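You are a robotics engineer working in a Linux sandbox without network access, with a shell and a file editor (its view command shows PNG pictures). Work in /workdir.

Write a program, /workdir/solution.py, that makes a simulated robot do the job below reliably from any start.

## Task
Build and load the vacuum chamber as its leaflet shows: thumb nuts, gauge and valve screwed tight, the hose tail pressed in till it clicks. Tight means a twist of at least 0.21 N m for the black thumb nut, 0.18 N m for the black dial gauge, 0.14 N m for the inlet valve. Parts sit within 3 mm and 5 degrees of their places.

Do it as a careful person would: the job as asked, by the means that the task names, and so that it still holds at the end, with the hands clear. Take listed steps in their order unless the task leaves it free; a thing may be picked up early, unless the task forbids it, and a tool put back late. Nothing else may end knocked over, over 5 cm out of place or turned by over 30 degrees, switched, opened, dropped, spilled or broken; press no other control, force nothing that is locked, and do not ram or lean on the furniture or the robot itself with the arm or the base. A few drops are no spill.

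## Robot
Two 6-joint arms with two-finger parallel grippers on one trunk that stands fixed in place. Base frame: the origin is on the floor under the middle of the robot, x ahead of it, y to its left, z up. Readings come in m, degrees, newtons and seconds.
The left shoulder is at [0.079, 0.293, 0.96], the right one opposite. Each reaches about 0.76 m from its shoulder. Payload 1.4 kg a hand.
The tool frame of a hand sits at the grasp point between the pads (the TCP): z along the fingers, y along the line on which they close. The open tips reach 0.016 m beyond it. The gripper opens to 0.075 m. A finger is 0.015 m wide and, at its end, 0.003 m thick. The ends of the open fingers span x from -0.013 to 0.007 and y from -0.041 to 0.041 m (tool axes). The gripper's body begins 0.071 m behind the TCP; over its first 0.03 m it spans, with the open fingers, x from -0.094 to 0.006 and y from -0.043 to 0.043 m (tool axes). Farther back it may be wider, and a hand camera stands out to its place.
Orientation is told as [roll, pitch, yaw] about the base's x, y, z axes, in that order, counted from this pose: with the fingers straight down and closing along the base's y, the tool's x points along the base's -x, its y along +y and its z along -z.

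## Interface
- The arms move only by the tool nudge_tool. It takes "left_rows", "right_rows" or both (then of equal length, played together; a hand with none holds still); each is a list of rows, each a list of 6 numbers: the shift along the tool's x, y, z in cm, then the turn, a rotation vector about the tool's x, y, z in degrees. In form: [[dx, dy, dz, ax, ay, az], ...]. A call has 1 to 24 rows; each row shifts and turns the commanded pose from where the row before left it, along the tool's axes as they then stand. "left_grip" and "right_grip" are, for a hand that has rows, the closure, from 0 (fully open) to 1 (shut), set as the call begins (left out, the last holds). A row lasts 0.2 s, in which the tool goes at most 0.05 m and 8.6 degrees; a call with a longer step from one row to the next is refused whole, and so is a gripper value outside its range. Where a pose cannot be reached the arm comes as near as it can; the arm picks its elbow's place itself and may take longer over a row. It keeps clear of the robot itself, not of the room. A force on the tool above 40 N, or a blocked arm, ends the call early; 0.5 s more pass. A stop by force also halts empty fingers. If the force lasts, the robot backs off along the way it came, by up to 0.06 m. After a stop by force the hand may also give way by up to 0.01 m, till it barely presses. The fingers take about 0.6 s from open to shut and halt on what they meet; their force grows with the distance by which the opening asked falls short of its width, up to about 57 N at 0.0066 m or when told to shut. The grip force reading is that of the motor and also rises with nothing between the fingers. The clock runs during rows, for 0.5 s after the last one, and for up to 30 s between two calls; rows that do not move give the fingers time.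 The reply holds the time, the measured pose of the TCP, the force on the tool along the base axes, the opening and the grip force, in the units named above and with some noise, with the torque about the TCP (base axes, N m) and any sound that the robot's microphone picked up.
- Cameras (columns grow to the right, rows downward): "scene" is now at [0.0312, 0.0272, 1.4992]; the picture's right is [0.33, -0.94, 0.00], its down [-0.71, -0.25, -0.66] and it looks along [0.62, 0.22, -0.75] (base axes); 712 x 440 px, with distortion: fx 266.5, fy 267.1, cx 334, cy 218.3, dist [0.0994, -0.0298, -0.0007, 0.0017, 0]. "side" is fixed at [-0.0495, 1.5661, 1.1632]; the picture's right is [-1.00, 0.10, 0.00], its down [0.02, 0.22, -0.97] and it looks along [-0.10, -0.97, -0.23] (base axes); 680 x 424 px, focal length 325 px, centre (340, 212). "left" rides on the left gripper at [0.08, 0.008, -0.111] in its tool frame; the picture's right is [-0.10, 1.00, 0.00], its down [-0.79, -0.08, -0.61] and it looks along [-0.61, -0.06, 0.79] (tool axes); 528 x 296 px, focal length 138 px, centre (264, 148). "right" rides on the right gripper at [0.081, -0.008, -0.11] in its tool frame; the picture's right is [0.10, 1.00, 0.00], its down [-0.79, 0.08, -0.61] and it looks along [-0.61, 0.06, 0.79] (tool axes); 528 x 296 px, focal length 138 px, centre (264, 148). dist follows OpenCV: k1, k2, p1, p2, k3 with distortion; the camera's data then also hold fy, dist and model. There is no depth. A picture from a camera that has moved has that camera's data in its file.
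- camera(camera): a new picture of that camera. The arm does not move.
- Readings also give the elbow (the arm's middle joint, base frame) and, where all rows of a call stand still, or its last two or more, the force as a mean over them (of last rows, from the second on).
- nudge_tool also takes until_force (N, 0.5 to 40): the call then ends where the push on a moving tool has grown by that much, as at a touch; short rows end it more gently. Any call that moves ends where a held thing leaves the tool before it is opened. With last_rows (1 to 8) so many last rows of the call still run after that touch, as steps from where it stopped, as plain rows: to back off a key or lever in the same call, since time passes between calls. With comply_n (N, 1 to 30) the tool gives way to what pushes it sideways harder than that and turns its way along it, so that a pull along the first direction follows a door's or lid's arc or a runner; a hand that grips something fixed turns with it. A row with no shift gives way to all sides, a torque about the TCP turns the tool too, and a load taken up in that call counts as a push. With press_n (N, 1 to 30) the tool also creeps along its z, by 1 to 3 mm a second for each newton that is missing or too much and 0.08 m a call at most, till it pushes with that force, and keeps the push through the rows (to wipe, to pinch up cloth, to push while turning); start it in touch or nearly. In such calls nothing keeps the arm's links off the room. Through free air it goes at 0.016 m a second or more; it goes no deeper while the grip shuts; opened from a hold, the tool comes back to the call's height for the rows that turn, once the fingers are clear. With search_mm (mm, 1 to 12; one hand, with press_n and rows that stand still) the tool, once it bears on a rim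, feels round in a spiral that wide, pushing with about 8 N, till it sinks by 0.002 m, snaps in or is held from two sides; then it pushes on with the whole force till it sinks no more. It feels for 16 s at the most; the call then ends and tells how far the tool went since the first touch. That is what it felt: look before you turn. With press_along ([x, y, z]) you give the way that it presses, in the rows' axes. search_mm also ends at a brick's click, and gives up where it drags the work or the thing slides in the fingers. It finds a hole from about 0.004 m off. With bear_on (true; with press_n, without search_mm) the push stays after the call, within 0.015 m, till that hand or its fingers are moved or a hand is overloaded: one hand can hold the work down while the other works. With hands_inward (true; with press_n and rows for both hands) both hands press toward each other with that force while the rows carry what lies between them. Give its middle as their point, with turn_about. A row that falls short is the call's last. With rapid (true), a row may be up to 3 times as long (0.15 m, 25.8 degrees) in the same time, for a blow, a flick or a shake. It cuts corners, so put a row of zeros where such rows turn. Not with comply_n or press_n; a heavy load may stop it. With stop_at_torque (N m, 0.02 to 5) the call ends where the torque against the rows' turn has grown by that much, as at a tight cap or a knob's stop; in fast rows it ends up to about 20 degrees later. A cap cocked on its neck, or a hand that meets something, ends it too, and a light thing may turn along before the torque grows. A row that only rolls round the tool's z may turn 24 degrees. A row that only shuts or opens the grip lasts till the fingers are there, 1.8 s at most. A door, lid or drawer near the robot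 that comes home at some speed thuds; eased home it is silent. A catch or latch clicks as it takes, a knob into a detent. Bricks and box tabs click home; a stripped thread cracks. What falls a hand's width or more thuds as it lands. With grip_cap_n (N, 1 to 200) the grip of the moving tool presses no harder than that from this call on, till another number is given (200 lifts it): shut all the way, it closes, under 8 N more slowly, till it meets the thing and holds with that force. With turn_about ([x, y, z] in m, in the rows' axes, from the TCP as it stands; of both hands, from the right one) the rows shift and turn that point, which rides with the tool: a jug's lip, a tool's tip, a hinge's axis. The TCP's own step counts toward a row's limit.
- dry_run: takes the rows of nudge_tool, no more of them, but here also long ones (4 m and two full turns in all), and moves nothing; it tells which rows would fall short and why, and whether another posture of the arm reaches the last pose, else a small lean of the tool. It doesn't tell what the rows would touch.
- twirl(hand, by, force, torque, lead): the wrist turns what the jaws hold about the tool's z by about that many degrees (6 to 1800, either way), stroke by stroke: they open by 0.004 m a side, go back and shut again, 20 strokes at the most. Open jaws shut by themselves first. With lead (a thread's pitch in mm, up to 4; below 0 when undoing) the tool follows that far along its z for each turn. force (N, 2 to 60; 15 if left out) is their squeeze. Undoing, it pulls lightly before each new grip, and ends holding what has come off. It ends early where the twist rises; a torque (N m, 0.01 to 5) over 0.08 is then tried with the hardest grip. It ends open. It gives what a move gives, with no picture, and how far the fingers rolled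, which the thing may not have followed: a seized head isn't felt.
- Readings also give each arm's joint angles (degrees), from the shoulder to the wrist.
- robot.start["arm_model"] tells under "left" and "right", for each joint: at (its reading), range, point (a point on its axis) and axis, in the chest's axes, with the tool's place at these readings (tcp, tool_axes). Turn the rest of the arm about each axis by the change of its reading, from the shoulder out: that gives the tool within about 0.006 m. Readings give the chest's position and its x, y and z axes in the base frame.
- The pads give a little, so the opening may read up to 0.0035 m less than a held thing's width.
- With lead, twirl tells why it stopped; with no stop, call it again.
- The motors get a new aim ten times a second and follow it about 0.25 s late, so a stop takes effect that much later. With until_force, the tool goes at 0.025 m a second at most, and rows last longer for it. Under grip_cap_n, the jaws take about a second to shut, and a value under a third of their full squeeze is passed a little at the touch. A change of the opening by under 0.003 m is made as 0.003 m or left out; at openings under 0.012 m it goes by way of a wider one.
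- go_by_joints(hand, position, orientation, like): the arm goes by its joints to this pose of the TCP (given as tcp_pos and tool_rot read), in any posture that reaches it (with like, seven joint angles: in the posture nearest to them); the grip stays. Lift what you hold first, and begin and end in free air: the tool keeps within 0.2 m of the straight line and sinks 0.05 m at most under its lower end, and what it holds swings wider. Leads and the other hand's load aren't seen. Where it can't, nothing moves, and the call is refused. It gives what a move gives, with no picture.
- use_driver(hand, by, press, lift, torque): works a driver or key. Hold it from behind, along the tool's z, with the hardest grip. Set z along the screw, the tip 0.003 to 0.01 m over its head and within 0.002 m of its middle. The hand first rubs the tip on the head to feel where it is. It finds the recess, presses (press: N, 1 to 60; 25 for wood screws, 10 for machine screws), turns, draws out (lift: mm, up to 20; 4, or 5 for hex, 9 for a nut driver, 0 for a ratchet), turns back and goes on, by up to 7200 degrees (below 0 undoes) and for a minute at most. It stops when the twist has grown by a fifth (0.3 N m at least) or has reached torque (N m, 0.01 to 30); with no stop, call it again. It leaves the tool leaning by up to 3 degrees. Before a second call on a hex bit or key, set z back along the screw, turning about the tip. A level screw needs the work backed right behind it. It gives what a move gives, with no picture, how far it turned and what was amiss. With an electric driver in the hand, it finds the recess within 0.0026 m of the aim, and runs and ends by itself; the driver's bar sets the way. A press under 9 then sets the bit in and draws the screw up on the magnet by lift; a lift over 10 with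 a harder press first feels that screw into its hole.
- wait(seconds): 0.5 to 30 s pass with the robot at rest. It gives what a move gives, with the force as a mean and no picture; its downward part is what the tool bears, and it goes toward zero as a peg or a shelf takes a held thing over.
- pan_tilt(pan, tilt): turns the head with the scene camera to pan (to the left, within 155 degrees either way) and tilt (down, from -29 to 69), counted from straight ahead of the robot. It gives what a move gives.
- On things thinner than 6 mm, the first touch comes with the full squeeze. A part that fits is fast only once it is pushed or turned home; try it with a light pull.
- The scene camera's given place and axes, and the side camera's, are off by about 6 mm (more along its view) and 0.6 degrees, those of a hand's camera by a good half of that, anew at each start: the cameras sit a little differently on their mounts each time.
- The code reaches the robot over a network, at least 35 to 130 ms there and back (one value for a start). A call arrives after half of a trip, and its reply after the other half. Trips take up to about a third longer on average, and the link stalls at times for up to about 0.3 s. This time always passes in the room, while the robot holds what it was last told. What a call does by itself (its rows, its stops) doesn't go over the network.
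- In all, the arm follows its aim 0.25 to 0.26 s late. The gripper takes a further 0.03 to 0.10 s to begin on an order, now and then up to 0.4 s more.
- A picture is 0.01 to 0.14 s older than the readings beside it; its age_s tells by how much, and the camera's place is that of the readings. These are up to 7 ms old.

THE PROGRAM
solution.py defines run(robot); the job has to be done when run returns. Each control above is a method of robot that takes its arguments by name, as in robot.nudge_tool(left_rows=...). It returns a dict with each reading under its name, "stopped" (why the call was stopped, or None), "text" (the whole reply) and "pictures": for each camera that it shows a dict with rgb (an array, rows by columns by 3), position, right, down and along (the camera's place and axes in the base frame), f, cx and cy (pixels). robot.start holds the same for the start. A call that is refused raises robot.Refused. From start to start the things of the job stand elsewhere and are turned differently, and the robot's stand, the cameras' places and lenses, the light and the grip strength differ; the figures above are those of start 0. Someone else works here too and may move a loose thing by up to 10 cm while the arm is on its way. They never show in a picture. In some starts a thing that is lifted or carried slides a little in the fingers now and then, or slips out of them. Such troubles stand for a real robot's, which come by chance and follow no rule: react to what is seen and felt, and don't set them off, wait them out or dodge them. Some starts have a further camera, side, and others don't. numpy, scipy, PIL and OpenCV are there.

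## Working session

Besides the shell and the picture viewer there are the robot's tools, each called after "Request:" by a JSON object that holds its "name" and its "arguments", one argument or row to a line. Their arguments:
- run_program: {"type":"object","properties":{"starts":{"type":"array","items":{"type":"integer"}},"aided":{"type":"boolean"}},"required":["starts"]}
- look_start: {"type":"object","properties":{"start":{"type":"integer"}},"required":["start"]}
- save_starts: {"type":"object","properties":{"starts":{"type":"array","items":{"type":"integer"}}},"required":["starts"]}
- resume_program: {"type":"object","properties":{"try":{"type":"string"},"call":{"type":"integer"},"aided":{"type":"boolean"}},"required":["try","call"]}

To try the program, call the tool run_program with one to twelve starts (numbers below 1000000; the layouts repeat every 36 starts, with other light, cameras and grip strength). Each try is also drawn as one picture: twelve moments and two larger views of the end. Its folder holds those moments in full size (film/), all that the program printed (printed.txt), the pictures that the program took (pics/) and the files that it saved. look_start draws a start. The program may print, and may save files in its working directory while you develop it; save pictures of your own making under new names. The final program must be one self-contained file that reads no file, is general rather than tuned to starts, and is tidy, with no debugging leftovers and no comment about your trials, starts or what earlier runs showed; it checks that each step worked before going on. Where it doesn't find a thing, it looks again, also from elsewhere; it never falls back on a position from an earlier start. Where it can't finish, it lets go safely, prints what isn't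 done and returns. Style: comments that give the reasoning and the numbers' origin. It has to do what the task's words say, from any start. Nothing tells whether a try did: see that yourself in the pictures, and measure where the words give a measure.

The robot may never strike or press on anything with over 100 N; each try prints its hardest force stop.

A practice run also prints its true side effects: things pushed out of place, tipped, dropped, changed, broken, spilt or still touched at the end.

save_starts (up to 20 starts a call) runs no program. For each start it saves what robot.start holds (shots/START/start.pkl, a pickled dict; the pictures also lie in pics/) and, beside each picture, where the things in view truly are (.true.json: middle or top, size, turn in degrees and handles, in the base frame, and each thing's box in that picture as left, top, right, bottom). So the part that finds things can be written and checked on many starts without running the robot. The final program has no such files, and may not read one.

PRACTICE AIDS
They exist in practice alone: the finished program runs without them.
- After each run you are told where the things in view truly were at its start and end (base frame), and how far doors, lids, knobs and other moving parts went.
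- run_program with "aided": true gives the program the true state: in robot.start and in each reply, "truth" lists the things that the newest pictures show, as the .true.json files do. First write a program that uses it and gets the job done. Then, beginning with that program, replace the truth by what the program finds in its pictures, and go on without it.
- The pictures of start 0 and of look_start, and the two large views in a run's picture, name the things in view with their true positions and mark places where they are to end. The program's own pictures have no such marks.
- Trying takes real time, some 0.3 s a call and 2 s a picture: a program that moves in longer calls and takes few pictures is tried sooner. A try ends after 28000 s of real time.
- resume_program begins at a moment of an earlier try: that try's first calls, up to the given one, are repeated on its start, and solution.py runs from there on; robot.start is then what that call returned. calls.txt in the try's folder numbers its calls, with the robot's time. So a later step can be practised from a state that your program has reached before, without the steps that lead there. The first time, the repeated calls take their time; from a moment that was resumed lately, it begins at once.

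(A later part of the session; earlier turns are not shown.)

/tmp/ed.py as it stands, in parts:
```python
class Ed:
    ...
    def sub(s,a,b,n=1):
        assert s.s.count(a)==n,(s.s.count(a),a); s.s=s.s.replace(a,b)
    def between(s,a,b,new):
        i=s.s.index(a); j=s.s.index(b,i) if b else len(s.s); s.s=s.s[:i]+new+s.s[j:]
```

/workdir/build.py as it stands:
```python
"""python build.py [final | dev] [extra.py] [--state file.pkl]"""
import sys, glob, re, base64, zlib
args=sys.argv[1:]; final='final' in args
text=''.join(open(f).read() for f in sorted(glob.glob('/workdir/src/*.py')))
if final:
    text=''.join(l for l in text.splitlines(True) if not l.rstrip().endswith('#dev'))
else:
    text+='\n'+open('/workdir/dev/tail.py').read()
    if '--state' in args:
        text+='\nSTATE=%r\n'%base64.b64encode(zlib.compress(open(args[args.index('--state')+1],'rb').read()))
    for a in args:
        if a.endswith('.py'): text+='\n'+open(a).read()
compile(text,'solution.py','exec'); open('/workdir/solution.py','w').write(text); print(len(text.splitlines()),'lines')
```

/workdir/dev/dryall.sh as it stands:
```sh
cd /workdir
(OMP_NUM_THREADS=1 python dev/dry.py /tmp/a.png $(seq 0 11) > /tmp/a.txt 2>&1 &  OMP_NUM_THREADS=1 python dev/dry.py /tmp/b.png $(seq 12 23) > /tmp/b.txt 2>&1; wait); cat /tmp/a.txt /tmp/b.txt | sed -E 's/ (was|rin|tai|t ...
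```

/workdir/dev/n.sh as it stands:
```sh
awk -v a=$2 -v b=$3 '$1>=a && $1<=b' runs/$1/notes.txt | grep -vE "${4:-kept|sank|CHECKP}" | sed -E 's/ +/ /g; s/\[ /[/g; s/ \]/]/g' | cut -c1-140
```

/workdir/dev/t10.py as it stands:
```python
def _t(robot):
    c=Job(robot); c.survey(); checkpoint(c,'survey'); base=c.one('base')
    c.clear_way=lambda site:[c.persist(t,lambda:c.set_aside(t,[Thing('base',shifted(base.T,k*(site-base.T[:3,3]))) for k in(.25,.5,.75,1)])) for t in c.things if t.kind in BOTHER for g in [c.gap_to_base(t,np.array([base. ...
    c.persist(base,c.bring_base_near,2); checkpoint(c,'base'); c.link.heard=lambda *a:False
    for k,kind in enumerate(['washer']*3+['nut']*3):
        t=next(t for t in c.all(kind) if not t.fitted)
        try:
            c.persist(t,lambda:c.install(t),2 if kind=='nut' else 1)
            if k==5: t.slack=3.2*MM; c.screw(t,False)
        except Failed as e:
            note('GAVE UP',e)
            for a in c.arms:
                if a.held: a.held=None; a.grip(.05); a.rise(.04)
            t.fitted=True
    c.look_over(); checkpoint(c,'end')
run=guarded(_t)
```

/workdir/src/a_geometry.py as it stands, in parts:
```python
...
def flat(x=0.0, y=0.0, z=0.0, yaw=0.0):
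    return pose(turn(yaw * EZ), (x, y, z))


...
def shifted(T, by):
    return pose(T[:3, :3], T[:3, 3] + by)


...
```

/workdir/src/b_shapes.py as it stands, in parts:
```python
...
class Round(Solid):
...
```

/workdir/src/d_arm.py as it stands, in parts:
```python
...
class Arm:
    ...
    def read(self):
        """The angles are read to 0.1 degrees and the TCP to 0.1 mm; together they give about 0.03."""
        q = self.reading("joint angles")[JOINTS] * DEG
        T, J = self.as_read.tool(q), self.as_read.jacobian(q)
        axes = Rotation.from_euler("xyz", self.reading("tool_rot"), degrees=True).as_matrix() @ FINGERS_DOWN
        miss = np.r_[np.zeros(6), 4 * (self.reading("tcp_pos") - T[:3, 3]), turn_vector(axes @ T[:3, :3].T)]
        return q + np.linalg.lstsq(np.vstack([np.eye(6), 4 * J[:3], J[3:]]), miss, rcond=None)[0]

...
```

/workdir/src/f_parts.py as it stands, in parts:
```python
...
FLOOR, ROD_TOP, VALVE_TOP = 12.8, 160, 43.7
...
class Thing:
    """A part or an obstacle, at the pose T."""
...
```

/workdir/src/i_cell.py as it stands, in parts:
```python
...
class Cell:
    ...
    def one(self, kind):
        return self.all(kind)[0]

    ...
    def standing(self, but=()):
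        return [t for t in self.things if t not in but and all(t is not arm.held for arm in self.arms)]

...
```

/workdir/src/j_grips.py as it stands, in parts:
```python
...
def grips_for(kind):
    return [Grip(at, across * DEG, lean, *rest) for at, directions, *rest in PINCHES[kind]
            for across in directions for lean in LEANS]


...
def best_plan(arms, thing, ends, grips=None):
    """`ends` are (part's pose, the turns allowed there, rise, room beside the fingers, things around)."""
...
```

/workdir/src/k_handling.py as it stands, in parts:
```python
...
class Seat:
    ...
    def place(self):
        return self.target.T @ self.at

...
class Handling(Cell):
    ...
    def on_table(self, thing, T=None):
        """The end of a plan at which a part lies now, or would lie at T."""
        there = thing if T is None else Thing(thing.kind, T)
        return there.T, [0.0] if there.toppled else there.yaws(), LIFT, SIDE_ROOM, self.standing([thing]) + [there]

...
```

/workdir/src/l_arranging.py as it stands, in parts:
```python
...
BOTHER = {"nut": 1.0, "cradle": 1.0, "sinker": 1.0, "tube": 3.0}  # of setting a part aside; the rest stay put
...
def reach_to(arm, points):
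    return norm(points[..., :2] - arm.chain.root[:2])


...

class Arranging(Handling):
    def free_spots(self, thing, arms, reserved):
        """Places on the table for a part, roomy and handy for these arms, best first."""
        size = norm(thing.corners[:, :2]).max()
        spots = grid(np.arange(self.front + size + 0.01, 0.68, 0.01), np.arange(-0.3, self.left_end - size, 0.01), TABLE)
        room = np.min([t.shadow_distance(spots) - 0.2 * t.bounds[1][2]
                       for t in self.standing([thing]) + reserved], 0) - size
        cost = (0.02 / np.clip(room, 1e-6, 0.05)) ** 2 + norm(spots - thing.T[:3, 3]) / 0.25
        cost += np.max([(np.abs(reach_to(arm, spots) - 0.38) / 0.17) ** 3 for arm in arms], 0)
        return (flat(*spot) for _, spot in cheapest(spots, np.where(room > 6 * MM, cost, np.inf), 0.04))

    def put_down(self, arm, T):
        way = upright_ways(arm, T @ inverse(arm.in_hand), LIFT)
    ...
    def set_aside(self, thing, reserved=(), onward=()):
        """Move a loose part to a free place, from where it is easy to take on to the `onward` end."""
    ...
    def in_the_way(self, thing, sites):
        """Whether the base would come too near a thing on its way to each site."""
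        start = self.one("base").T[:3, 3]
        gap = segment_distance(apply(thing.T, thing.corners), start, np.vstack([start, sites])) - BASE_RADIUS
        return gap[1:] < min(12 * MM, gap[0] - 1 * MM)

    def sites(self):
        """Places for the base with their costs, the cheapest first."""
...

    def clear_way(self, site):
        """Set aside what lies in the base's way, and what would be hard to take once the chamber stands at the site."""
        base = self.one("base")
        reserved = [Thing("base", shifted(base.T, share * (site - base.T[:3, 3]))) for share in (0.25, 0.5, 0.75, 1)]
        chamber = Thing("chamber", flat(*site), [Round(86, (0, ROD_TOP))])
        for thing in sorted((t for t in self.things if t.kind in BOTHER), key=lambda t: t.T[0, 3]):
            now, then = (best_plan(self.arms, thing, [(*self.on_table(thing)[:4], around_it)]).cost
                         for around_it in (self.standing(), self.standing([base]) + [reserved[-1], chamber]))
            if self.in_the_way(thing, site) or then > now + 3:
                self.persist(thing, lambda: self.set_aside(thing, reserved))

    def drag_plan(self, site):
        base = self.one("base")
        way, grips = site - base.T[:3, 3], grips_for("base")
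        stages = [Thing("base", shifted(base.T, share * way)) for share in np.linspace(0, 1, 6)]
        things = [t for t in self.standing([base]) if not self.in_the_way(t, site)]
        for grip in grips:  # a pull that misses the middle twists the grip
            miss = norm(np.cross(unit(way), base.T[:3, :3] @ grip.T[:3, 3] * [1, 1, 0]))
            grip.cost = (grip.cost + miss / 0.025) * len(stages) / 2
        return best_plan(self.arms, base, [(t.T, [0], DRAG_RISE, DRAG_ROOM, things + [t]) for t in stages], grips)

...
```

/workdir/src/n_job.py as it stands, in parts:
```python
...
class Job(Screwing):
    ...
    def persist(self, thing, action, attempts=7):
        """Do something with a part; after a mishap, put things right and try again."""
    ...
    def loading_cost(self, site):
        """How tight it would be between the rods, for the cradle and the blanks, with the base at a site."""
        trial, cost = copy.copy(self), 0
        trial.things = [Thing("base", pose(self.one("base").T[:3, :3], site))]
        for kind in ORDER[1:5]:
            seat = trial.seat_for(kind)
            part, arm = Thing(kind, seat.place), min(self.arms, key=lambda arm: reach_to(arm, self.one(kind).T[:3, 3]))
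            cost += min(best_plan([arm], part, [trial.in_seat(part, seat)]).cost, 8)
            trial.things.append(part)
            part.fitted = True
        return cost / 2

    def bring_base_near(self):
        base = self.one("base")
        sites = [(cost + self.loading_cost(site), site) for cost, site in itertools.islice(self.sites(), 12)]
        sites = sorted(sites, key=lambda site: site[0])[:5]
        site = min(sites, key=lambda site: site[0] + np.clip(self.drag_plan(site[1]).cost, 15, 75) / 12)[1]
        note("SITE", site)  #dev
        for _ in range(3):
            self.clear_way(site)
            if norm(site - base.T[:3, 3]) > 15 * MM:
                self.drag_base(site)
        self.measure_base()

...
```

View /tmp/m.png

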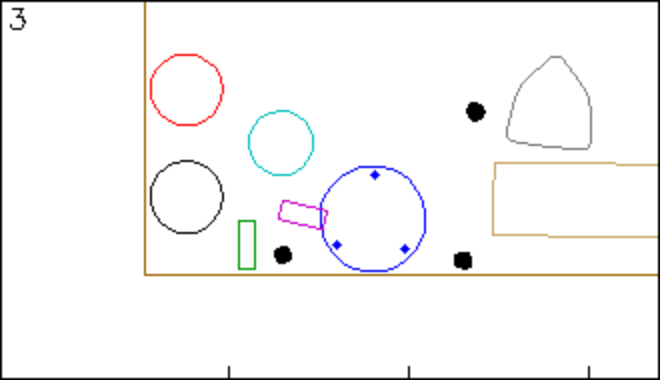

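```bash
cd /workdir && python - <<'E'
exec(open('dev/ed.py').read())
with Ed('src/l_arranging.py') as e:
    e.between('    def clear_way(self, site):','    def drag_plan','''    def base_way(self, site):
        base = self.one("base")
        return [Thing("base", shifted(base.T, share * (site - base.T[:3, 3]))) for share in np.linspace(0, 1, 6)]

    def movable(self):
        """The parts that may be set aside; the nuts last, since they find room anywhere."""
        return sorted((t for t in self.things if t.kind in BOTHER), key=lambda t: (t.kind == "nut", t.T[0, 3]))

    def homeless(self, site):
        """How many parts in the base's way would find no free place."""
        trial, count = copy.copy(self), 0
        trial.things = [copy.copy(thing) for thing in self.things]
        for thing in trial.movable():
            if trial.in_the_way(thing, site):
                spot = next(trial.free_spots(thing, [self.nearer_arm(thing)], self.base_way(site)), None)
                thing.T, count = (thing.T, count + 1) if spot is None else (spot, count)
        return count

    def clear_way(self, site):
        """Set aside what lies in the base's way, and what would be hard to take once the chamber stands at the site."""
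        base, reserved = self.one("base"), self.base_way(site)
        chamber = Thing("chamber", flat(*site), [Round(86, (0, ROD_TOP))])
        for thing in self.movable():
            now, then = (best_plan(self.arms, thing, [(*self.on_table(thing)[:4], around_it)]).cost
                         for around_it in (self.standing(), self.standing([base]) + [reserved[-1], chamber]))
            if self.in_the_way(thing, site) or (then > now + 3 and list(self.free_spots(thing, self.arms, reserved))):
                self.persist(thing, lambda: self.set_aside(thing, reserved))

''')
    e.sub('''        way, grips = site - base.T[:3, 3], grips_for("base")
        stages = [Thing("base", shifted(base.T, share * way)) for share in np.linspace(0, 1, 6)]
''','''        way, grips, stages = site - base.T[:3, 3], grips_for("base"), self.base_way(site)
''')
    e.sub('''class Arranging(Handling):
''','''class Arranging(Handling):
    def nearer_arm(self, thing):
        return min(self.arms, key=lambda arm: reach_to(arm, thing.T[:3, 3]))

''')
with Ed('src/n_job.py') as e:
    e.sub("""Thing(kind, seat.place), min(self.arms, key=lambda arm: reach_to(arm, self.one(kind).T[:3, 3]))""","""Thing(kind, seat.place), self.nearer_arm(self.one(kind))""")
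    e.sub("""        sites = [(cost + self.loading_cost(site), site) for cost, site in itertools.islice(self.sites(), 12)]
""","""        sites = [(cost + self.loading_cost(site) + 20 * self.homeless(site), site)
                 for cost, site in itertools.islice(self.sites(), 12)]
""")
with Ed('dev/t10.py') as e:
    e.between("    c.clear_way=","    c.persist(base","    c.clear_way=lambda site:[c.persist(t,lambda:c.set_aside(t,c.base_way(site))) for t in c.movable() if c.in_the_way(t,site)]\n")
E
(OMP_NUM_THREADS=1 python dev/dry.py /tmp/a.png 3 8 11 > /tmp/a.txt 2>&1 &  OMP_NUM_THREADS=1 python dev/dry.py /tmp/b.png 14 19 2 > /tmp/b.txt 2>&1; wait); cat /tmp/a.txt /tmp/b.txt | sed -E 's/ (was|rin|tai|tub|red|sin|lid)[LR][012]//g; s/ nut[LR][012]//g; s/ val[LR][012]/ v/; s/ gau[LR][0123]/ g/'; python dev/mock.py 3 dev/t10.py; python build.py dev/t10.py
```

```text
3 aside-nutL1 aside-nutR0 drag r lean47 c24.7 [ 0.46 -0.02] blaL2 craL3 blaR2 blaR1 blaR2(r220)(l220)(r130) v(r140) g(l140) 25s
8 aside-nutL1 aside-nutL0 drag l lean36 c5.1 [0.46 0.07] aside-nutL8 blaL2 craL4 blaR2 blaR2 blaR4(l200)(l220)(l140) v(l140) g(l150) 29s
11 aside-sinL1 aside-nutR0 drag l lean12 c5.9 [ 0.44 -0.02] blaL2 craL3 blaR2 blaR1 blaR2(l150)(r160)(r220) v(l150) g(r150) 37s
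14 aside-sinL1 aside-nutR1 drag l lean47 c2.7 [0.42 0.1 ] blaL2 craL3 blaR2 blaR2 blaR4 lidR3(l210)(l220)(l200) v(l220) g(l160) 35s
19 aside-sinL1 drag l lean47 c4.5 [0.45 0.03] blaL2 craL3 blaR2 blaR1 blaR3(r200)(l220)(l130) v(l140) g(l150) 25s
2 aside-sinL1 aside-nutL0 drag l lean47 c2.8 [0.46 0.09] blaL2 craL3 blaR2 blaR6 blaR4 aside-lidR2 lidR3(l220)(l160)(l150) v(l160) g(l140) 26s
4 ASIDE nut left 0.51 18.00 [449.  56. 740.] yaw 28.0 tilt 0.0 [386.8 260.  740. ] yaw 0.0 tilt 0.0
25 ASIDE nut right 0.46 18.00 [450.6 -31.2 740. ] yaw 0.0 tilt 0.0 [ 386.8 -170.   740. ] yaw 0.0 tilt 0.0
46 DRAG right 74.14 47.00 [-165.  -49.    0.] [ 28.25 -35.68  29.8 ]
266 GAVE UP the fingers have slipped off the nut
266   no way right 0.02
270 wall 29.48 cpu 31.53
calls 270 sim s 482
2789 lines
```

Request:
{"name": "run_program", "arguments": {
  "starts": [3,6,12,20],
  "aided": true
}}

```text
start 3: the program ran to its end; ended at 974 s after 551 calls; force stops 0; side effects: none; picture: runs/035_start3/film.png
truly, at the start (base frame, m): chamber base middle [0.622, 0.029, 0.82], turned -93.0 degrees; flat black gasket middle [0.493, 0.371, 0.754], turned -104.0 degrees; red rim gasket middle [0.672, 0.371, 0.745], turned 175.0 degrees; clear chamber tube middle [0.583, 0.213, 0.795], turned 100.0 degrees; white blank cradle middle [0.463, 0.177, 0.75], turned -103.0 degrees; steel sinker weight middle [0.393, 0.147, 0.752], turned 111.0 degrees; chamber lid middle [0.653, -0.24, 0.76], turned -96.0 degrees; maple pen blank middle [0.52, -0.322, 0.785], turned -91.0 degrees; maple pen blank middle [0.519, -0.367, 0.785], turned -91.0 degrees; maple pen blank middle [0.518, -0.412, 0.785], turned -91.0 degrees; wide steel washer middle [0.457, -0.17, 0.767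], turned -91.0 degrees; wide steel washer middle [0.456, -0.226, 0.767], turned -91.0 degrees; wide steel washer middle [0.455, -0.282, 0.767], turned -91.0 degrees; blue sealing ring middle [0.453, -0.338, 0.767], turned -91.0 degrees; black thumb nut middle [0.449, 0.056, 0.747], turned 28.0 degrees; black thumb nut middle [0.636, -0.111, 0.747], turned -124.0 degrees
truly, at the end (base frame, m): chamber base middle [0.466, 0.086, 0.82], turned -96.0 degrees; flat black gasket middle [0.493, 0.371, 0.754], turned -104.0 degrees; red rim gasket middle [0.672, 0.371, 0.745], turned 175.0 degrees; clear chamber tube middle [0.583, 0.213, 0.795], turned 100.0 degrees; white blank cradle middle [0.412, -0.087, 0.75], turned -60.0 degrees; steel sinker weight middle [0.41, 0.269, 0.752], turned 179.0 degrees; chamber lid middle [0.653, -0.24, 0.76], turned -96.0 degrees; maple pen blank middle [0.52, -0.321, 0.785], turned -91.0 degrees; maple pen blank middle [0.519, -0.366, 0.785], turned -91.0 degrees; maple pen blank middle [0.518, -0.411, 0.785], turned -91.0 degrees; wide steel washer middle [0.434, 0.083, 0.754], turned 110.0 degrees; wide steel washer middle [0.424, 0.147, 0.76], turned -57.0 degrees; wide steel washer middle [0.54, 0.079, 0.76], turned -55.0 degrees; blue sealing ring middle [0.453, -0.338, 0.767], turned -91.0 degrees; blue sealing ring middle [0.452, -0.394, 0.767], turned -91.0 degrees; black thumb nut middle [0.424, 0.147, 0.894], turned 31.0 degrees

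start 6: the program ran to its end; ended at 833 s after 450 calls; force stops 0; side effects: none; picture: runs/035_start6/film.png
truly, at the start (base frame, m): chamber base middle [0.552, 0.057, 0.82], turned -88.0 degrees; flat black gasket middle [0.43, 0.413, 0.754], turned -75.0 degrees; red rim gasket middle [0.704, 0.379, 0.745], turned -173.0 degrees; clear chamber tube middle [0.643, 0.232, 0.795], turned 91.0 degrees; white blank cradle middle [0.533, 0.249, 0.75], turned 71.0 degrees; steel sinker weight middle [0.36, 0.281, 0.752], turned -99.0 degrees; chamber lid middle [0.62, -0.193, 0.76], turned -108.0 degrees; maple pen blank middle [0.466, -0.293, 0.785], turned -84.0 degrees; maple pen blank middle [0.471, -0.338, 0.785], turned -84.0 degrees; maple pen blank middle [0.476, -0.383, 0.785], turned -84.0 degrees; wide steel washer middle [0.384, -0.152, 0.767], turned -84.0 degrees; wide steel washer middle [0.39, -0.207, 0.767], turned -84.0 degrees; wide steel washer middle [0.396, -0.263, 0.767], turned -84.0 degrees; blue sealing ring middle [0.403, -0.319, 0.767], turned -84.0 degrees; blue sealing ring middle [0.409, -0.374, 0.767], turned -84.0 degrees; black thumb nut middle [0.405, 0.174, 0.747], turned 133.0 degrees
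truly, at the end (base frame, m): chamber base middle [0.418, -0.013, 0.82], turned -86.0 degrees; flat black gasket middle [0.43, 0.413, 0.754], turned -75.0 degrees; red rim gasket middle [0.704, 0.379, 0.745], turned -173.0 degrees; clear chamber tube middle [0.643, 0.232, 0.795], turned 91.0 degrees; white blank cradle middle [0.533, 0.249, 0.75], turned 71.0 degrees; steel sinker weight middle [0.36, 0.281, 0.752], turned -99.0 degrees; chamber lid middle [0.62, -0.193, 0.76], turned -108.0 degrees; maple pen blank middle [0.466, -0.293, 0.785], turned -84.0 degrees; maple pen blank middle [0.471, -0.338, 0.785], turned -84.0 degrees; maple pen blank middle [0.476, -0.383, 0.785], turned -84.0 degrees; wide steel washer middle [0.375, -0.073, 0.76], turned -68.0 degrees; wide steel washer middle [0.367, 0.04, 0.76], turned -61.0 degrees; wide steel washer middle [0.492, -0.007, 0.76], turned -57.0 degrees; blue sealing ring middle [0.402, -0.319, 0.767], turned -84.0 degrees; blue sealing ring middle [0.409, -0.374, 0.767], turned -84.0 degrees; black thumb nut middle [0.492, -0.007, 0.891], turned -73.0 degrees

start 12: the program ran to its end; ended at 644 s after 325 calls; force stops 0; side effects: none; picture: runs/035_start12/film.png
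truly, at the start (base frame, m): chamber base middle [0.53, 0.134, 0.82], turned -88.0 degrees; flat black gasket middle [0.475, 0.49, 0.754], turned -83.0 degrees; red rim gasket middle [0.69, 0.491, 0.745], turned 0.0 degrees; clear chamber tube middle [0.63, 0.336, 0.795], turned 171.0 degrees; white blank cradle middle [0.402, 0.363, 0.75], turned 91.0 degrees; steel sinker weight middle [0.471, 0.316, 0.752], turned -110.0 degrees; chamber lid middle [0.68, -0.143, 0.76], turned -88.0 degrees; maple pen blank middle [0.525, -0.194, 0.785], turned -86.0 degrees; maple pen blank middle [0.529, -0.238, 0.785], turned -86.0 degrees; maple pen blank middle [0.532, -0.283, 0.785], turned -86.0 degrees; wide steel washer middle [0.448, -0.049, 0.767], turned -86.0 degrees; wide steel washer middle [0.452, -0.105, 0.767], turned -86.0 degrees; wide steel washer middle [0.457, -0.161, 0.767], turned -86.0 degrees; blue sealing ring middle [0.461, -0.217, 0.767], turned -86.0 degrees; blue sealing ring middle [0.465, -0.272, 0.767], turned -86.0 degrees; black thumb nut middle [0.695, 0.153, 0.747], turned 164.0 degrees
truly, at the end (base frame, m): chamber base middle [0.466, 0.092, 0.82], turned -86.0 degrees; flat black gasket middle [0.475, 0.49, 0.754], turned -83.0 degrees; red rim gasket middle [0.69, 0.491, 0.745], turned 0.0 degrees; clear chamber tube middle [0.63, 0.336, 0.795], turned 171.0 degrees; white blank cradle middle [0.402, 0.363, 0.75], turned 91.0 degrees; steel sinker weight middle [0.471, 0.316, 0.752], turned -110.0 degrees; chamber lid middle [0.68, -0.143, 0.76], turned -88.0 degrees; maple pen blank middle [0.525, -0.193, 0.785], turned -86.0 degrees; maple pen blank middle [0.528, -0.238, 0.785], turned -86.0 degrees; maple pen blank middle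 [0.532, -0.283, 0.785], turned -86.0 degrees; wide steel washer middle [0.422, 0.032, 0.76], turned -74.0 degrees; wide steel washer middle [0.414, 0.145, 0.76], turned -65.0 degrees; wide steel washer middle [0.54, 0.097, 0.76], turned -73.0 degrees; blue sealing ring middle [0.46, -0.216, 0.767], turned -86.0 degrees; blue sealing ring middle [0.465, -0.272, 0.767], turned -86.0 degrees; black thumb nut middle [0.539, 0.097, 0.892], turned 103.0 degrees

start 20: the program ran to its end; ended at 917 s after 459 calls; force stops 0; side effects: none; picture: runs/035_start20/film.png
truly, at the start (base frame, m): chamber base middle [0.495, -0.041, 0.82], turned -81.0 degrees; flat black gasket middle [0.398, 0.3, 0.754], turned -76.0 degrees; red rim gasket middle [0.647, 0.301, 0.745], turned 81.0 degrees; clear chamber tube middle [0.536, 0.15, 0.795], turned -94.0 degrees; white blank cradle middle [0.418, 0.157, 0.75], turned -95.0 degrees; steel sinker weight middle [0.339, 0.106, 0.752], turned -154.0 degrees; chamber lid middle [0.588, -0.232, 0.76], turned -93.0 degrees; maple pen blank middle [0.424, -0.35, 0.785], turned -80.0 degrees; maple pen blank middle [0.432, -0.395, 0.785], turned -80.0 degrees; maple pen blank middle [0.439, -0.439, 0.785], turned -80.0 degrees; wide steel washer middle [0.333, -0.214, 0.767], turned -80.0 degrees; wide steel washer middle [0.343, -0.269, 0.767], turned -80.0 degrees; wide steel washer middle [0.352, -0.324, 0.767], turned -80.0 degrees; blue sealing ring middle [0.362, -0.379, 0.767], turned -80.0 degrees; blue sealing ring middle [0.371, -0.435, 0.767], turned -80.0 degrees; black thumb nut middle [0.344, -0.059, 0.747], turned -161.0 degrees
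truly, at the end (base frame, m): chamber base middle [0.386, -0.014, 0.82], turned -71.0 degrees; flat black gasket middle [0.398, 0.3, 0.754], turned -76.0 degrees; red rim gasket middle [0.647, 0.301, 0.745], turned 81.0 degrees; clear chamber tube middle [0.536, 0.15, 0.795], turned -94.0 degrees; white blank cradle middle [0.418, 0.157, 0.75], turned -95.0 degrees; steel sinker weight middle [0.339, 0.106, 0.752], turned -154.0 degrees; chamber lid middle [0.588, -0.232, 0.76], turned -93.0 degrees; maple pen blank middle [0.424, -0.35, 0.785], turned -80.0 degrees; maple pen blank middle [0.431, -0.395, 0.785], turned -80.0 degrees; maple pen blank middle [0.439, -0.439, 0.785], turned -80.0 degrees; wide steel washer middle [0.359, -0.082, 0.76], turned -77.0 degrees; wide steel washer middle [0.322, 0.024, 0.76], turned -42.0 degrees; wide steel washer middle [0.456, 0.011, 0.76], turned -28.0 degrees; blue sealing ring middle [0.362, -0.379, 0.767], turned -80.0 degrees; blue sealing ring middle [0.371, -0.434, 0.767], turned -80.0 degrees; black thumb nut middle [0.322, 0.024, 0.894], turned -143.0 degrees
```

```bash
cd /workdir; for s in 3 6 12 20; do echo "== $s"; grep -E "FAILED|GAVE|Trace|DRAG|ASIDE|PLAN|CRANK|no way|SITE|~|hook level|under|down " runs/035_start$s/notes.txt | sed -E 's/ +/ /g; s/\[ /[/g; s/ \]/]/g' | cut -c1-110; done
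```

```text
== 3
 36 SITE [0.46 0.09 0.74]
 36 ASIDE sinker left 0.65 18.00 [392.6 146.2 740.2] yaw 111.0 tilt 0.0 [411.5 270. 740.] yaw 0.0 tilt 0.0
 54 ASIDE cradle left 0.85 18.00 [462.8 175.7 740.3] yaw 76.6 tilt 0.0 [410.4 -90. 740.] yaw 120.0 tilt 0.0
 73 ASIDE nut left 0.52 18.00 [448.7 54.7 739.9] yaw 0.0 tilt 0.0 [384.8 330. 740.] yaw 0.0 tilt 0.0
 93 DRAG right 73.17 47.00 [-167.29 61.99 -0.16] [27.99 -35.89 29.8]
 126 PLAN washer right 0.54 24.00 [200. 230.]
 156 hook level [-3.78 -0.88 -0.76] tip 17.00 [1.4 2.1 3.]
 171 hook level [-2.88 -1.24 -1.43] tip 17.00 [0.7 1.3 2.5]
 193 hook level [-4.68 -0.32 -3.4] tip 17.00 [2.4 1.2 4.3]
 202 under 4.39 at [0.04 -0.09 -0.] [-0.25 0.02]
 218 under 1.79 at [1.03 1.81 -0.] [1.35 1.5]
 231 under 2.38 at [1.54 1.79 -0.] [1.37 1.54]
 243 under 1.58 at [1.39 1.01 -0.] [1.72 0.58]
 252 under 2.17 at [1.95 1.93 0.] [1.77 1.9]
 274 under 1.71 at [0.32 0. -0.] [0.53 -0.3]
 283 under 1.33 at [1.19 0.81 -0.] [0.97 1.01]
 293 under 2.60 at [2.37 1.79 0.] [1.04 1.13]
 305 under 1.64 at [1.21 1.71 0.] [0.75 1.76]
 310 FAILED the washer does not go into its seat
 310 GAVE UP the washer does not go into its seat
 312 PLAN washer right 1.10 36.00 [190. 240.]
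 332 hook level [0.29 -1.92 -1.54] tip -17.00 [-3.9 -3.8 1.4]
 344 hook level [-6.17 -2.28 -30.27] tip -17.00 [-1.5 -1.5 1.2]
 345 down [-2.62 -4.2 -3.24] [-0.77 0.84 -0.26]
 347 ~ heard: thud
 349 PLAN washer right 1.47 42.00 [180. 220.]
 373 hook level [2.6 0.46 -1.2] tip -17.00 [-2.4 -2.8 2.1]
 392 hook level [-5.66 1.97 -33.1] tip -17.00 [-2.2 -1.6 0.6]
 393 down [-4.33 -1.47 -1.82] [-0.7 0.75 0.09]
 395 ~ heard: thud
 398 PLAN nut right 0.50 24.00 [120. 230.]
 426 hook level [-1.03 -1.52 -15.4] tip -17.00 [-3.2 -1.2 2.2]
 427 down [-0.08 -0.61 -2.1] [-0.05 0.35 -0.16]
 431 PLAN nut left 0.61 18.00 [0. 160.]
 453 hook level [-4.23 0.96 0.46] tip 17.00 [1.3 -1.2 2.7]
 468 hook level [-3.56 1.39 -0.63] tip 17.00 [1. -0.9 4.2]
 479 hook level [-3.94 0.77 0.5] tip 17.00 [2.4 -1.9 4.9]
 486 under -0.01 at [0.08 -0.12 0.] [-0.26 -0.28]
 491 under -0.05 at [-0.17 0.28 -0.] [-0.25 0.14]
 500 under 7.70 at [-0.69 0.49 0.] [-1.85 -0.18]
 501 down [-1.2 0.79 -1.22] [-0.02 0.1 0.21]
 505 PLAN nut right 1.42 42.00 [90. 220.]
 533 hook level [-1.35 2.35 -15.02] tip -17.00 [-4.1 -2.3 0.2]
 534 down [-1.8 -0.3 -2.03] [-0.36 0.22 -0.03]
 538 CRANK nut left 130.00 36.00
 547 GAVE UP the left hand does not get round the screw
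== 6
 36 SITE [0.41 -0.02 0.74]
 36 DRAG left 9.45 47.00 [-144.43 -75.57 -0.46] [34.75 29.43 29.76]
 68 PLAN washer right 0.52 18.00 [190. 210.]
 95 hook level [-0.96 0.52 -19.] tip 17.00 [2. 1.5 0.1]
 96 down [1.79 -0.26 -2.48] [0.09 0.1 -0.46]
 98 ~ heard: thud
 100 PLAN washer right 0.59 18.00 [190. 220.]
 127 hook level [0.01 1.72 -12.65] tip -17.00 [-1.6 -2.3 -0.2]
 128 down [-0.13 0.37 -4.97] [-0.13 -0.12 0.11]
 130 ~ heard: thud
 132 PLAN washer right 0.76 24.00 [180. 210.]
 156 hook level [-0.95 -0.96 -11.86] tip -17.00 [-2.1 -1.5 -1.1]
 157 down [-0.03 -0.78 2.61] [0.34 0.13 0.01]
 158 down [-1.67 1.43 -2.26] [-0.23 0.27 0.24]
 160 ~ heard: thud
 162 PLAN nut right 0.51 24.00 [150. 210.]
 190 hook level [-3.01 -1.14 0.92] tip 17.00 [1.6 1.2 4.7]
 206 hook level [-3.63 0.59 1.25] tip 17.00 [2.1 -0.2 3.4]
 219 hook level [-3.38 -0.42 0.91] tip 17.00 [0.4 0.4 4.5]
 231 under -0.91 at [-0.03 -0.01 0.] [0.11 -0.08]
 240 under -0.61 at [-0.86 -0.78 -0.] [-0.49 -1.06]
 245 under 4.82 at [-0.74 -0.66 0.] [-1.01 -1.54]
 246 down [-1.11 -0.9 -0.96] [-0.43 -0.04 0.08]
 250 PLAN nut left 0.53 18.00 [80. 140.]
 252 FAILED the nut is not where it was
 259 PLAN nut left 0.49 24.00 [90. 140.]
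 291 hook level [-2.38 0.95 0.09] tip 17.00 [2. -2.5 4.]
 304 hook level [-2.37 1.28 -0.2] tip 17.00 [0.6 -1.9 2.1]
 316 hook level [-2.59 1.06 0.21] tip 17.00 [1.8 -2. 5.4]
 329 under -1.34 at [0.46 -0.16 0.] [0.61 -0.24]
 337 under -1.04 at [-0.95 1.18 -0.] [-0.93 1.2]
 341 under -1.23 at [-0.52 0.73 0.] [-0.48 0.15]
 350 under -1.31 at [-1.16 2.58 0.] [-1.28 2.08]
 359 under -0.98 at [-1.58 1.6 -0.] [-1.17 1.96]
 363 under -1.14 at [-0.13 0.24 -0.] [0.01 0.24]
 372 under -1.28 at [-0.26 1.79 0.] [0.06 1.79]
 382 under -1.14 at [-0.83 1.48 0.] [-0.79 1.12]
 389 under 6.36 at [-1.46 1.81 0.] [-2.75 1.9]
 390 down [-2.25 1.46 -0.62] [0.44 0.66 -0.01]
 394 PLAN nut right 0.75 30.00 [140. 210.]
 418 hook level [-1.62 -0.65 -14.7] tip -17.00 [-0.7 -2. 1.]
 419 down [-0.84 -0.3 -1.32] [-0.01 0.28 0.03]
 423 CRANK nut right 140.00 36.00
== 12
 36 SITE [0.46 0.08 0.74]
 36 DRAG left 9.78 47.00 [-73.59 -52.16 -0.43] [34.81 29.39 29.73]
 63 PLAN washer left 0.46 24.00 [130. 140.]
 92 hook level [0.56 -2.05 -15.88] tip 17.00 [3.3 -1.8 -0.2]
 93 down [-0. 0.98 -5.29] [0.33 0.52 0.1]
 95 ~ heard: thud
 97 PLAN washer left 0.56 24.00 [130. 150.]
 121 hook level [0.84 -0.85 -8.59] tip 17.00 [3.1 -1.6 0.]
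 122 down [-0.73 0.91 -2.46] [0.27 0.46 0.06]
 124 ~ heard: thud
 126 PLAN washer left 0.89 36.00 [130. 150.]
 153 hook level [-1.41 1.64 -0.12] tip 17.00 [0.8 -0.9 3.7]
 171 hook level [2.79 0.43 -15.76] tip 17.00 [4.4 -1.4 -1.7]
 172 down [-3.17 -0.54 -5.67] [0.28 0.92 -0.01]
 174 ~ heard: thud
 176 PLAN nut left 0.60 18.00 [90. 140.]
 197 hook level [-1.52 1.34 -14.4] tip -17.00 [-2.6 3.6 -0.3]
 198 down [-0.76 0.35 -0.57] [-0.03 0.21 -0.01]
 202 PLAN nut left 1.29 0.00 [160. 50.]
 227 hook level [2.15 1.83 -6.81] tip 17.00 [-1.7 -0.1 -1.9]
 228 down [0.44 -0.38 0.39] [-0.17 -0.16 -0.01]
 232 PLAN nut left 1.13 42.00 [80. 150.]
 260 hook level [-3.54 0.13 1.19] tip 17.00 [1.4 0.1 4.7]
 279 hook level [-2.96 -2.39 1.46] tip 17.00 [1.7 0.2 3.3]
 290 hook level [-2.51 -1.64 1.58] tip 17.00 [2.5 -0.6 2.6]
 300 under -0.57 at [0.08 0.28 -0.] [0.06 -0.05]
 304 under 5.35 at [-0.99 0.68 0.] [-1.3 1.89]
 305 down [-1.94 0.31 1.38] [0. 0.02 -0.1]
 309 CRANK nut left 140.00 30.00
 320 ~ left hand out of reach, approached as far as the arm can: row 1 (row 1: the arm can't take that pose fr
 320 GAVE UP the left arm was stopped: out of reach
== 20
 40 SITE [0.37 -0.02 0.74]
 40 ASIDE nut right 0.40 18.00 [327.7 21.1 740.2] yaw -0.0 tilt 0.0 [288.8 160. 740.] yaw 0.0 tilt 0.0
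 63 ASIDE nut left 0.71 18.00 [345.7 -61.3 740.2] yaw 0.0 tilt 0.0 [348.8 190. 740.] yaw 0.0 tilt 0.0
 83 DRAG left 11.98 47.00 [-128.51 23.47 -0.35] [30.86 33.52 29.74]
 103 FAILED the base is not where it was
 110 SITE [0.39 -0.02 0.74]
 117 PLAN washer left 0.69 24.00 [110. 110.]
 145 hook level [0.31 -2. -21.24] tip -17.00 [-1.2 2. 0.1]
 146 down [0.33 -1.01 -4.17] [0.13 -0.19 0.02]
 148 ~ heard: thud
 150 PLAN washer right 0.84 18.00 [180. 210.]
 173 hook level [-2.06 1.04 -20.76] tip -17.00 [-1.6 -1.4 -1.3]
 174 down [-1.27 0.61 -0.43] [-0.12 -0.01 0.02]
 176 ~ heard: thud
 178 PLAN washer right 0.89 18.00 [170. 200.]
 201 hook level [-2.6 0.81 -20.94] tip -17.00 [-3.5 -3.1 -1.8]
 202 down [-1.48 -1.62 1.05] [-0.07 0.1 0.03]
 204 ~ heard: thud
 206 PLAN nut right 0.45 18.00 [0. 200.]
 233 hook level [0.62 -0.83 -8.86] tip 17.00 [1.9 2.2 0.]
 234 down [-1.01 0.78 -2.38] [-0.25 0.21 0.18]
 238 PLAN nut right 0.57 24.00 [80. 210.]
 262 hook level [-2.29 0.65 0.53] tip 17.00 [1.8 1.3 2.9]
 279 hook level [-3.28 0.33 0.57] tip 17.00 [1. 1. 3.3]
 294 hook level [-2.36 0.69 0.41] tip 16.99 [1.6 1.9 3.2]
 303 under 7.57 at [0.03 -0.13 -0.] [-0.86 -0.52]
 304 down [0.29 -0.87 -0.7] [0.03 0.15 0.06]
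 308 PLAN nut left 1.51 36.00 [100. 120.]
 311 FAILED the nut is not where it was
 322 PLAN nut left 0.77 30.00 [70. 120.]
 352 hook level [-0.63 -1.62 -0.34] tip 17.00 [1.9 -0.9 3.1]
 384 hook level [-1.78 -0.02 -0.27] tip 17.00 [1.5 -1.7 4.]
 423 hook level [-1.74 -0.02 -1.01] tip 17.00 [1.6 -1. 4.2]
 434 under 0.81 at [0.06 0.06 0.] [0.31 0.74]
 441 under 11.02 at [0.79 -0.61 -0.] [-0.41 0.09]
 442 down [0.17 0.19 -2.33] [0.01 0.01 0.21]
 446 CRANK nut left 170.00 18.00
 454 ~ left hand out of reach, approached as far as the arm can: row 1 (row 1: the arm can't take that pose fr
 454 GAVE UP the left arm was stopped: out of reach
```

```bash
cd /workdir && for s in 3 6 12 20; do echo "== $s"; grep -E "PLAN|hook" runs/035_start$s/notes.txt | sed -E 's/ +/ /g; s/\[ /[/g; s/ \]/]/g' | awk '/PLAN/{print $1,$3,$4,$6} /touch/{a=$4" "$5" "$6; t=$8; f=$9" "$10" "$11} /swept/{b=$4" "$5" "$6; g=$9" "$10" "$11} /level/{print "    ",$1,t,a,b,$4,$5,$6}'; done; bash dev/n.sh 035_start3 536 551; bash dev/n.sh 035_start6 423 450;  bash dev/n.sh 035_start12 309 321; grep "out of reach" runs/035_start12/notes.txt | head -1
```

```text
== 3
126 washer right 24.00
     156 17.00 [-3.34 0.32 -1.97] [-1.56 -0.18 -2.4] [-3.78 -0.88 -0.76]
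     171 17.00 [-3.14 0.29 -3.07] [-0.58 -0.64 -2.97] [-2.88 -1.24 -1.43]
     193 17.00 [-2.53 -0.1 -4.22] [-0.56 0.26 -4.49] [-4.68 -0.32 -3.4]
312 washer right 36.00
     332 -17.00 [-3.39 -0.51 -0.29] [-1.59 -0.99 -1.05] [0.29 -1.92 -1.54]
     344 -17.00 [-3.56 -0.2 -0.99] [-4.16 -1.08 -17.51] [-6.17 -2.28 -30.27]
349 washer right 42.00
     373 -17.00 [-2.12 -0.63 1.15] [0.86 -0.33 -0.57] [2.6 0.46 -1.2]
     392 -17.00 [-3.81 0.32 -1.52] [-4.51 0.79 -20.58] [-5.66 1.97 -33.1]
398 nut right 24.00
     426 -17.00 [-3.85 -0.16 -1.17] [0.94 -0. -6.73] [-1.03 -1.52 -15.4]
431 nut left 18.00
     453 17.00 [-3.49 -0.23 -0.25] [-1.57 0.22 0.18] [-4.23 0.96 0.46]
     468 17.00 [-3.24 -0.25 -1.38] [-1.05 0.58 -0.97] [-3.56 1.39 -0.63]
     479 17.00 [-3.48 0.07 -0.31] [-1.24 0.34 0.26] [-3.94 0.77 0.5]
505 nut right 42.00
     533 -17.00 [-3.59 -0.06 -0.23] [-0.03 0.09 -5.61] [-1.35 2.35 -15.02]
== 6
68 washer right 18.00
     95 17.00 [-2.42 -0.09 -2.01] [1.09 -0.51 -7.37] [-0.96 0.52 -19.]
100 washer right 18.00
     127 -17.00 [-3.41 0.48 -1.48] [-0.27 0.58 -2.28] [0.01 1.72 -12.65]
132 washer right 24.00
     156 -17.00 [-2.92 -0.03 4.37] [-0.72 -0.83 -5.59] [-0.95 -0.96 -11.86]
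162 nut right 24.00
     190 17.00 [-3.17 0.03 -0.36] [-1.09 -0.14 0.03] [-3.01 -1.14 0.92]
     206 17.00 [-3.56 0.25 0.13] [-1.48 0.67 0.38] [-3.63 0.59 1.25]
     219 17.00 [-3.5 0.25 -0.27] [-1.4 0.21 0.] [-3.38 -0.42 0.91]
250 nut left 18.00
259 nut left 24.00
     291 17.00 [-3.03 0.17 0.11] [-0.68 0.64 0.] [-2.38 0.95 0.09]
     304 17.00 [-3.31 0.32 -0.02] [-1.23 1.26 -0.12] [-2.37 1.28 -0.2]
     316 17.00 [-3.55 0.51 0.26] [-1.29 1.42 -0.08] [-2.59 1.06 0.21]
394 nut right 30.00
     418 -17.00 [-3.36 -0.64 -0.23] [-0.53 0.12 -6.74] [-1.62 -0.65 -14.7]
== 12
63 washer left 24.00
     92 17.00 [-3.6 -0.44 -0.31] [-1.42 -0.55 0.03] [0.56 -2.05 -15.88]
97 washer left 24.00
     121 17.00 [-3.12 0.19 -1.03] [-0.28 0. -0.33] [0.84 -0.85 -8.59]
126 washer left 36.00
     153 17.00 [-3.41 -0.06 -0.66] [-1.29 1.74 -0.66] [-1.41 1.64 -0.12]
     171 17.00 [-3.5 0.26 0.99] [3.14 0.9 -1.95] [2.79 0.43 -15.76]
176 nut left 18.00
     197 -17.00 [-3.57 0.21 -0.65] [0.32 0.07 -6.1] [-1.52 1.34 -14.4]
202 nut left 0.00
     227 17.00 [-3.28 0.02 0.21] [1.22 -0.7 0.54] [2.15 1.83 -6.81]
232 nut left 42.00
     260 17.00 [-3.79 -0.05 0.4] [-2.89 -0.14 0.5] [-3.54 0.13 1.19]
     279 17.00 [-3.72 -1.11 0.43] [-2.41 -0.96 0.87] [-2.96 -2.39 1.46]
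     290 17.00 [-3.46 0.35 0.56] [-1.74 -0.47 0.77] [-2.51 -1.64 1.58]
== 20
117 washer left 24.00
     145 -16.99 [-3.44 0.35 -0.52] [1.75 -0.91 -9.35] [0.31 -2. -21.24]
150 washer right 18.00
     173 -17.00 [-3.46 0.33 -0.01] [-1. 0.37 -11.08] [-2.06 1.04 -20.76]
178 washer right 18.00
     201 -17.00 [-3.39 -0.35 0.02] [-1.94 0.08 -11.09] [-2.6 0.81 -20.94]
206 nut right 18.00
     233 17.00 [-2.39 -0.23 -0.21] [2.72 -0.32 -2.14] [0.62 -0.83 -8.86]
238 nut right 24.00
     262 17.00 [-3.41 -0.64 -0.75] [-0.8 -0.74 -0.23] [-2.29 0.65 0.53]
     279 17.00 [-3.89 0.25 -0.43] [-1.52 0.34 -0.04] [-3.28 0.33 0.57]
     294 17.00 [-3.36 -0.12 -0.48] [-0.99 -0.35 -0.16] [-2.36 0.69 0.41]
308 nut left 36.00
322 nut left 30.00
     352 17.00 [-2.51 -0.59 -0.8] [0.58 -1.55 -0.57] [-0.63 -1.62 -0.34]
     384 17.00 [-3.89 -0.19 -0.68] [-0.77 -0.68 -0.78] [-1.78 -0.02 -0.27]
     423 17.00 [-2.42 0.24 -1.53] [-0.4 -0.53 -1.45] [-1.74 -0.02 -1.01]
 538 anchor right [-1.37 -0.18 2.82] [-0.06 0.39 -0.2] 0.82 0.25
 538 SITS nut [0.27 0.01 -0.84] [0.31 0.54 -0.] 0.81 0.82
 538 CRANK nut left 130.00 36.00
 543 anchor left [-0.69 1.9 0.72] [-0.02 0.18 -0.01] 0.89 0.28
 543 screw [0.07 -0.17 0.61] [0.09 -0.02 -0.] 0.81 0.82
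 544 off [-0.2 1.32 -6.96] 0.10
 545 off [-0.35 0.83 -5.93] -0.00
 546 off [-1.63 1.41 -7.35] 0.05
 547 GAVE UP the left hand does not get round the screw
 551 wall 1919.57 cpu 98.19
 423 anchor right [0.09 0.75 1.75] [-0.06 0.21 -0.27] 0.90 0.30
 423 SITS nut [0.14 -0.12 0.22] [0.01 0.09 -0.] 0.77 0.83
 423 CRANK nut right 140.00 36.00
 425 anchor right [5.06 2.84 5.79] [0.29 -0.62 -0.35] 0.88 0.69
 425 screw [0.09 -0.13 -0.03] [0.3 0.05 -0.] 0.87 0.84
 426 off [3.63 1.97 0.71] 0.05
 427 turned nut 1263.19 lag 0.06 Mz 0.03 F [-1.6 -3.4 0.4] off [-2.24 -1.29 0.28] 28.50
 428 off [4.4 3.71 3.03] 0.09
 429 off [-0.82 -0.12 -4.71] -0.02
 430 off [-0.66 0.02 -1.21] 0.00
 431 turned nut 1403.09 lag 0.10 Mz 0.01 F [-2.7 -4.6 -0.5] off [-2.28 -1.54 -4.03] 29.30
 432 off [-0.77 0. 2.49] 0.05
 433 turned nut 1542.99 lag 0.15 Mz 0.07 F [-3.2 -4.6 -0.1] off [-1.99 -1.71 0.86] 28.50
 434 off [-3.16 -1.71 -0.6] -0.30
 435 turned nut 1682.21 lag 0.49 Mz 0.06 F [-2.6 -3. 1.4] off [-4.05 -0.54 2.06] 28.50
 436 off [-2.63 -2.73 -4.34] 0.05
 437 off [-3.44 -2.38 -5.12] 0.18
 438 off [-1.32 -1.65 -0.75] 0.09
 439 turned nut 1822.14 lag 0.16 Mz 0.07 F [-3.2 -4.5 -0.2] off [-3.28 -0.81 -2.34] 29.30
 440 off [3.24 2.35 1.65] 0.23
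 441 turned nut 1962.01 lag 0.36 Mz 0.06 F [-3.3 -4.2 -0.6] off [-2.06 -1.51 -0.61] 28.50
 442 off [0.13 -0.43 0.13] 0.02
 443 turned nut 2044.82 lag -0.02 Mz 0.08 F [-2.6 -1.9 -0.1] off [-3.38 -1.3 -4.12] 29.00
 450 wall 1461.05 cpu 96.54
 309 anchor left [-0.01 0. 0.27] [0.01 0.21 -0.16] 0.76 0.17
 309 SITS nut [0.08 0.5 0.34] [-0.06 -0.2 0.] 0.76 0.83
 309 CRANK nut left 140.00 30.00
 311 anchor left [3.47 1.75 1.71] [-0.2 0.01 0.05] 0.92 0.35
 311 screw [0.07 -0.19 0.36] [0.09 -0.1 -0.] 0.80 0.82
 312 off [-0.26 2.26 -6.7] 0.11
 313 off [-0.89 1.66 1.01] 0.01
 314 turned nut 1263.17 lag 0.03 Mz 0.06 F [-4.5 -0.2 0.5] off [-0.3 -0.77 -1.15] 28.60
 315 off [0.48 0.37 -1.08] -0.14
 316 turned nut 1402.90 lag 0.12 Mz 0.10 F [-6. -0.3 0.2] off [0.54 -1.18 -2.12] 29.40
 317 off [-0.15 -0.01 4.69] -0.04
 318 off [-0.12 0.26 3.38] 0.00
 319 turned nut 1542.47 lag 0.44 Mz 0.05 F [-5.4 1.3 1.6] off [0.51 -0.65 2.29] 28.50
 320 ~ left hand out of reach, approached as far as the arm can: row 1 (row 1: the arm can't take that pose from this posture; short by 0.0 
 320 GAVE UP the left arm was stopped: out of reach
 320    ~ left hand out of reach, approached as far as the arm can: row 1 (row 1: the arm can't take that pose from this posture; short by 0.0 m and 3.0 degrees)
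```

```bash
cd /workdir && cat dev/calls.py | head -20; python dev/calls.py 035_start3 543 547; python dev/calls.py 035_start12 314 321;  python dev/calls.py 035_start20 450 455
```

```text
"""python dev/calls.py RUN a b"""
import pickle,sys,numpy as np
np.set_printoptions(precision=1,suppress=True,linewidth=200)
L=pickle.load(open(f'/workdir/runs/{sys.argv[1]}/log.pkl','rb')); a,b=int(sys.argv[2]),int(sys.argv[3]); st={}
for l in L:
    st={**st,**l['reply']}
    if a<=l['n']<=b:
        if l['name']!='nudge_tool': print(l['n'],l['name'],l['args']); continue
        h='left' if 'left_rows' in l['args'] else 'right'; r=np.array(l['args'][h+'_rows'])
        print(l['n'],h[0],len(r),'t',st['clock'],np.array(st[h+'_tcp_pos'])*1000,np.array(st[h+'_joint angles'])[[0,1,3,4,5,6]],'F',np.array(st[h+'_contact_force']),'o',round(st[h+'_opening']*1000,1))
543 camera {'camera': 'left'}
544 l 12 t 959.3 [535.1  79.8 897.2] [ 31.3  57.2  40.2  71.5 123.7  66. ] F [-0.4  0.  -0.2] o 51.9
545 l 7 t 961.3 [534.7  79.4 898.2] [ 31.4  57.1  40.2  71.5 123.7  65.9] F [ 3.5 -2.3  0.3] o 51.9
546 l 7 t 963.2 [533.7  79.9 896.8] [ 31.4  56.8  41.1  71.2 123.7  66. ] F [ 1.  -1.5 -0.5] o 51.9
547 l 7 t 965.2 [535.   79.7 904.4] [ 31.3  56.3  40.2  71.6 123.7  66. ] F [ 1.5 -2.   0.7] o 51.9
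314 l 12 t 613.3 [545.   97.2 910.4] [ 17.7  54.7  41.2  72.5  60.  -76.7] F [-4.5 -0.2  0.5] o 28.6
315 l 15 t 617.1 [537.2  88.  910.9] [ 29.   54.7  41.   72.3 119.3  70. ] F [ 2.3 -1.3  1.6] o 51.6
316 l 12 t 621.6 [545.9  96.7 908.9] [ 17.7  55.5  39.9  73.1  60.1 -76.5] F [-6.  -0.3  0.2] o 29.4
317 l 15 t 626.0 [536.3  87.7 916.2] [ 28.9  54.2  40.7  72.8 119.2  70.2] F [-0.1  0.5  0.5] o 52.3
318 l 7 t 628.1 [536.5  87.9 914.9] [ 28.9  54.3  40.9  72.7 119.2  70.2] F [-0.4  1.1  0.1] o 52.3
319 l 12 t 632.7 [545.6  97.3 913. ] [ 17.7  55.   40.1  73.1  60.2 -76.2] F [-5.4  1.3  1.6] o 28.5
320 l 15 t 634.8 [545.4  95.6 914.5] [ 17.9  54.8  40.1  73.1  60.2 -76.3] F [-0.1  0.3  0.5] o 52.5
321 go_by_joints {'hand': 'left', 'position': [0.5454, 0.0956, 0.9145], 'orientation': [5.8, -31.5, -99.0], 'like': [17.9, 54.8, 0.0, 40.1, 73.1, 60.2, -76.3]}
450 l 14 t 894.1 [456.1   2.5 908.2] [ 35.4  48.8  50.8  74.1  70.9 -87.4] F [-3.5  1.6 -0.2] o 29.1
451 l 17 t 898.3 [448.9  -1.8 909.8] [ 38.9  50.2  47.6  77.1 107.9  85.9] F [ 0.2 -0.7 -0.3] o 52.1
452 l 7 t 900.4 [450.   -2.4 910.7] [ 38.9  50.2  47.5  76.9 107.9  85.9] F [ 1.8 -1.5  0.4] o 52.1
453 l 14 t 905.4 [457.2   3.6 909. ] [ 35.3  49.1  50.   74.6  71.  -87. ] F [-3.4  1.6  0.2] o 28.8
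454 l 17 t 906.8 [457.8   2.7 910.2] [ 35.4  49.   50.   74.4  71.1 -87.1] F [-1.  1. -1.] o 51.8
455 go_by_joints {'hand': 'left', 'position': [0.4578, 0.0027, 0.9102], 'orientation': [6.0, -19.1, -124.5], 'like': [35.4, 49.0, 0.0, 50.0, 74.4, 71.1, -87.1]}
```

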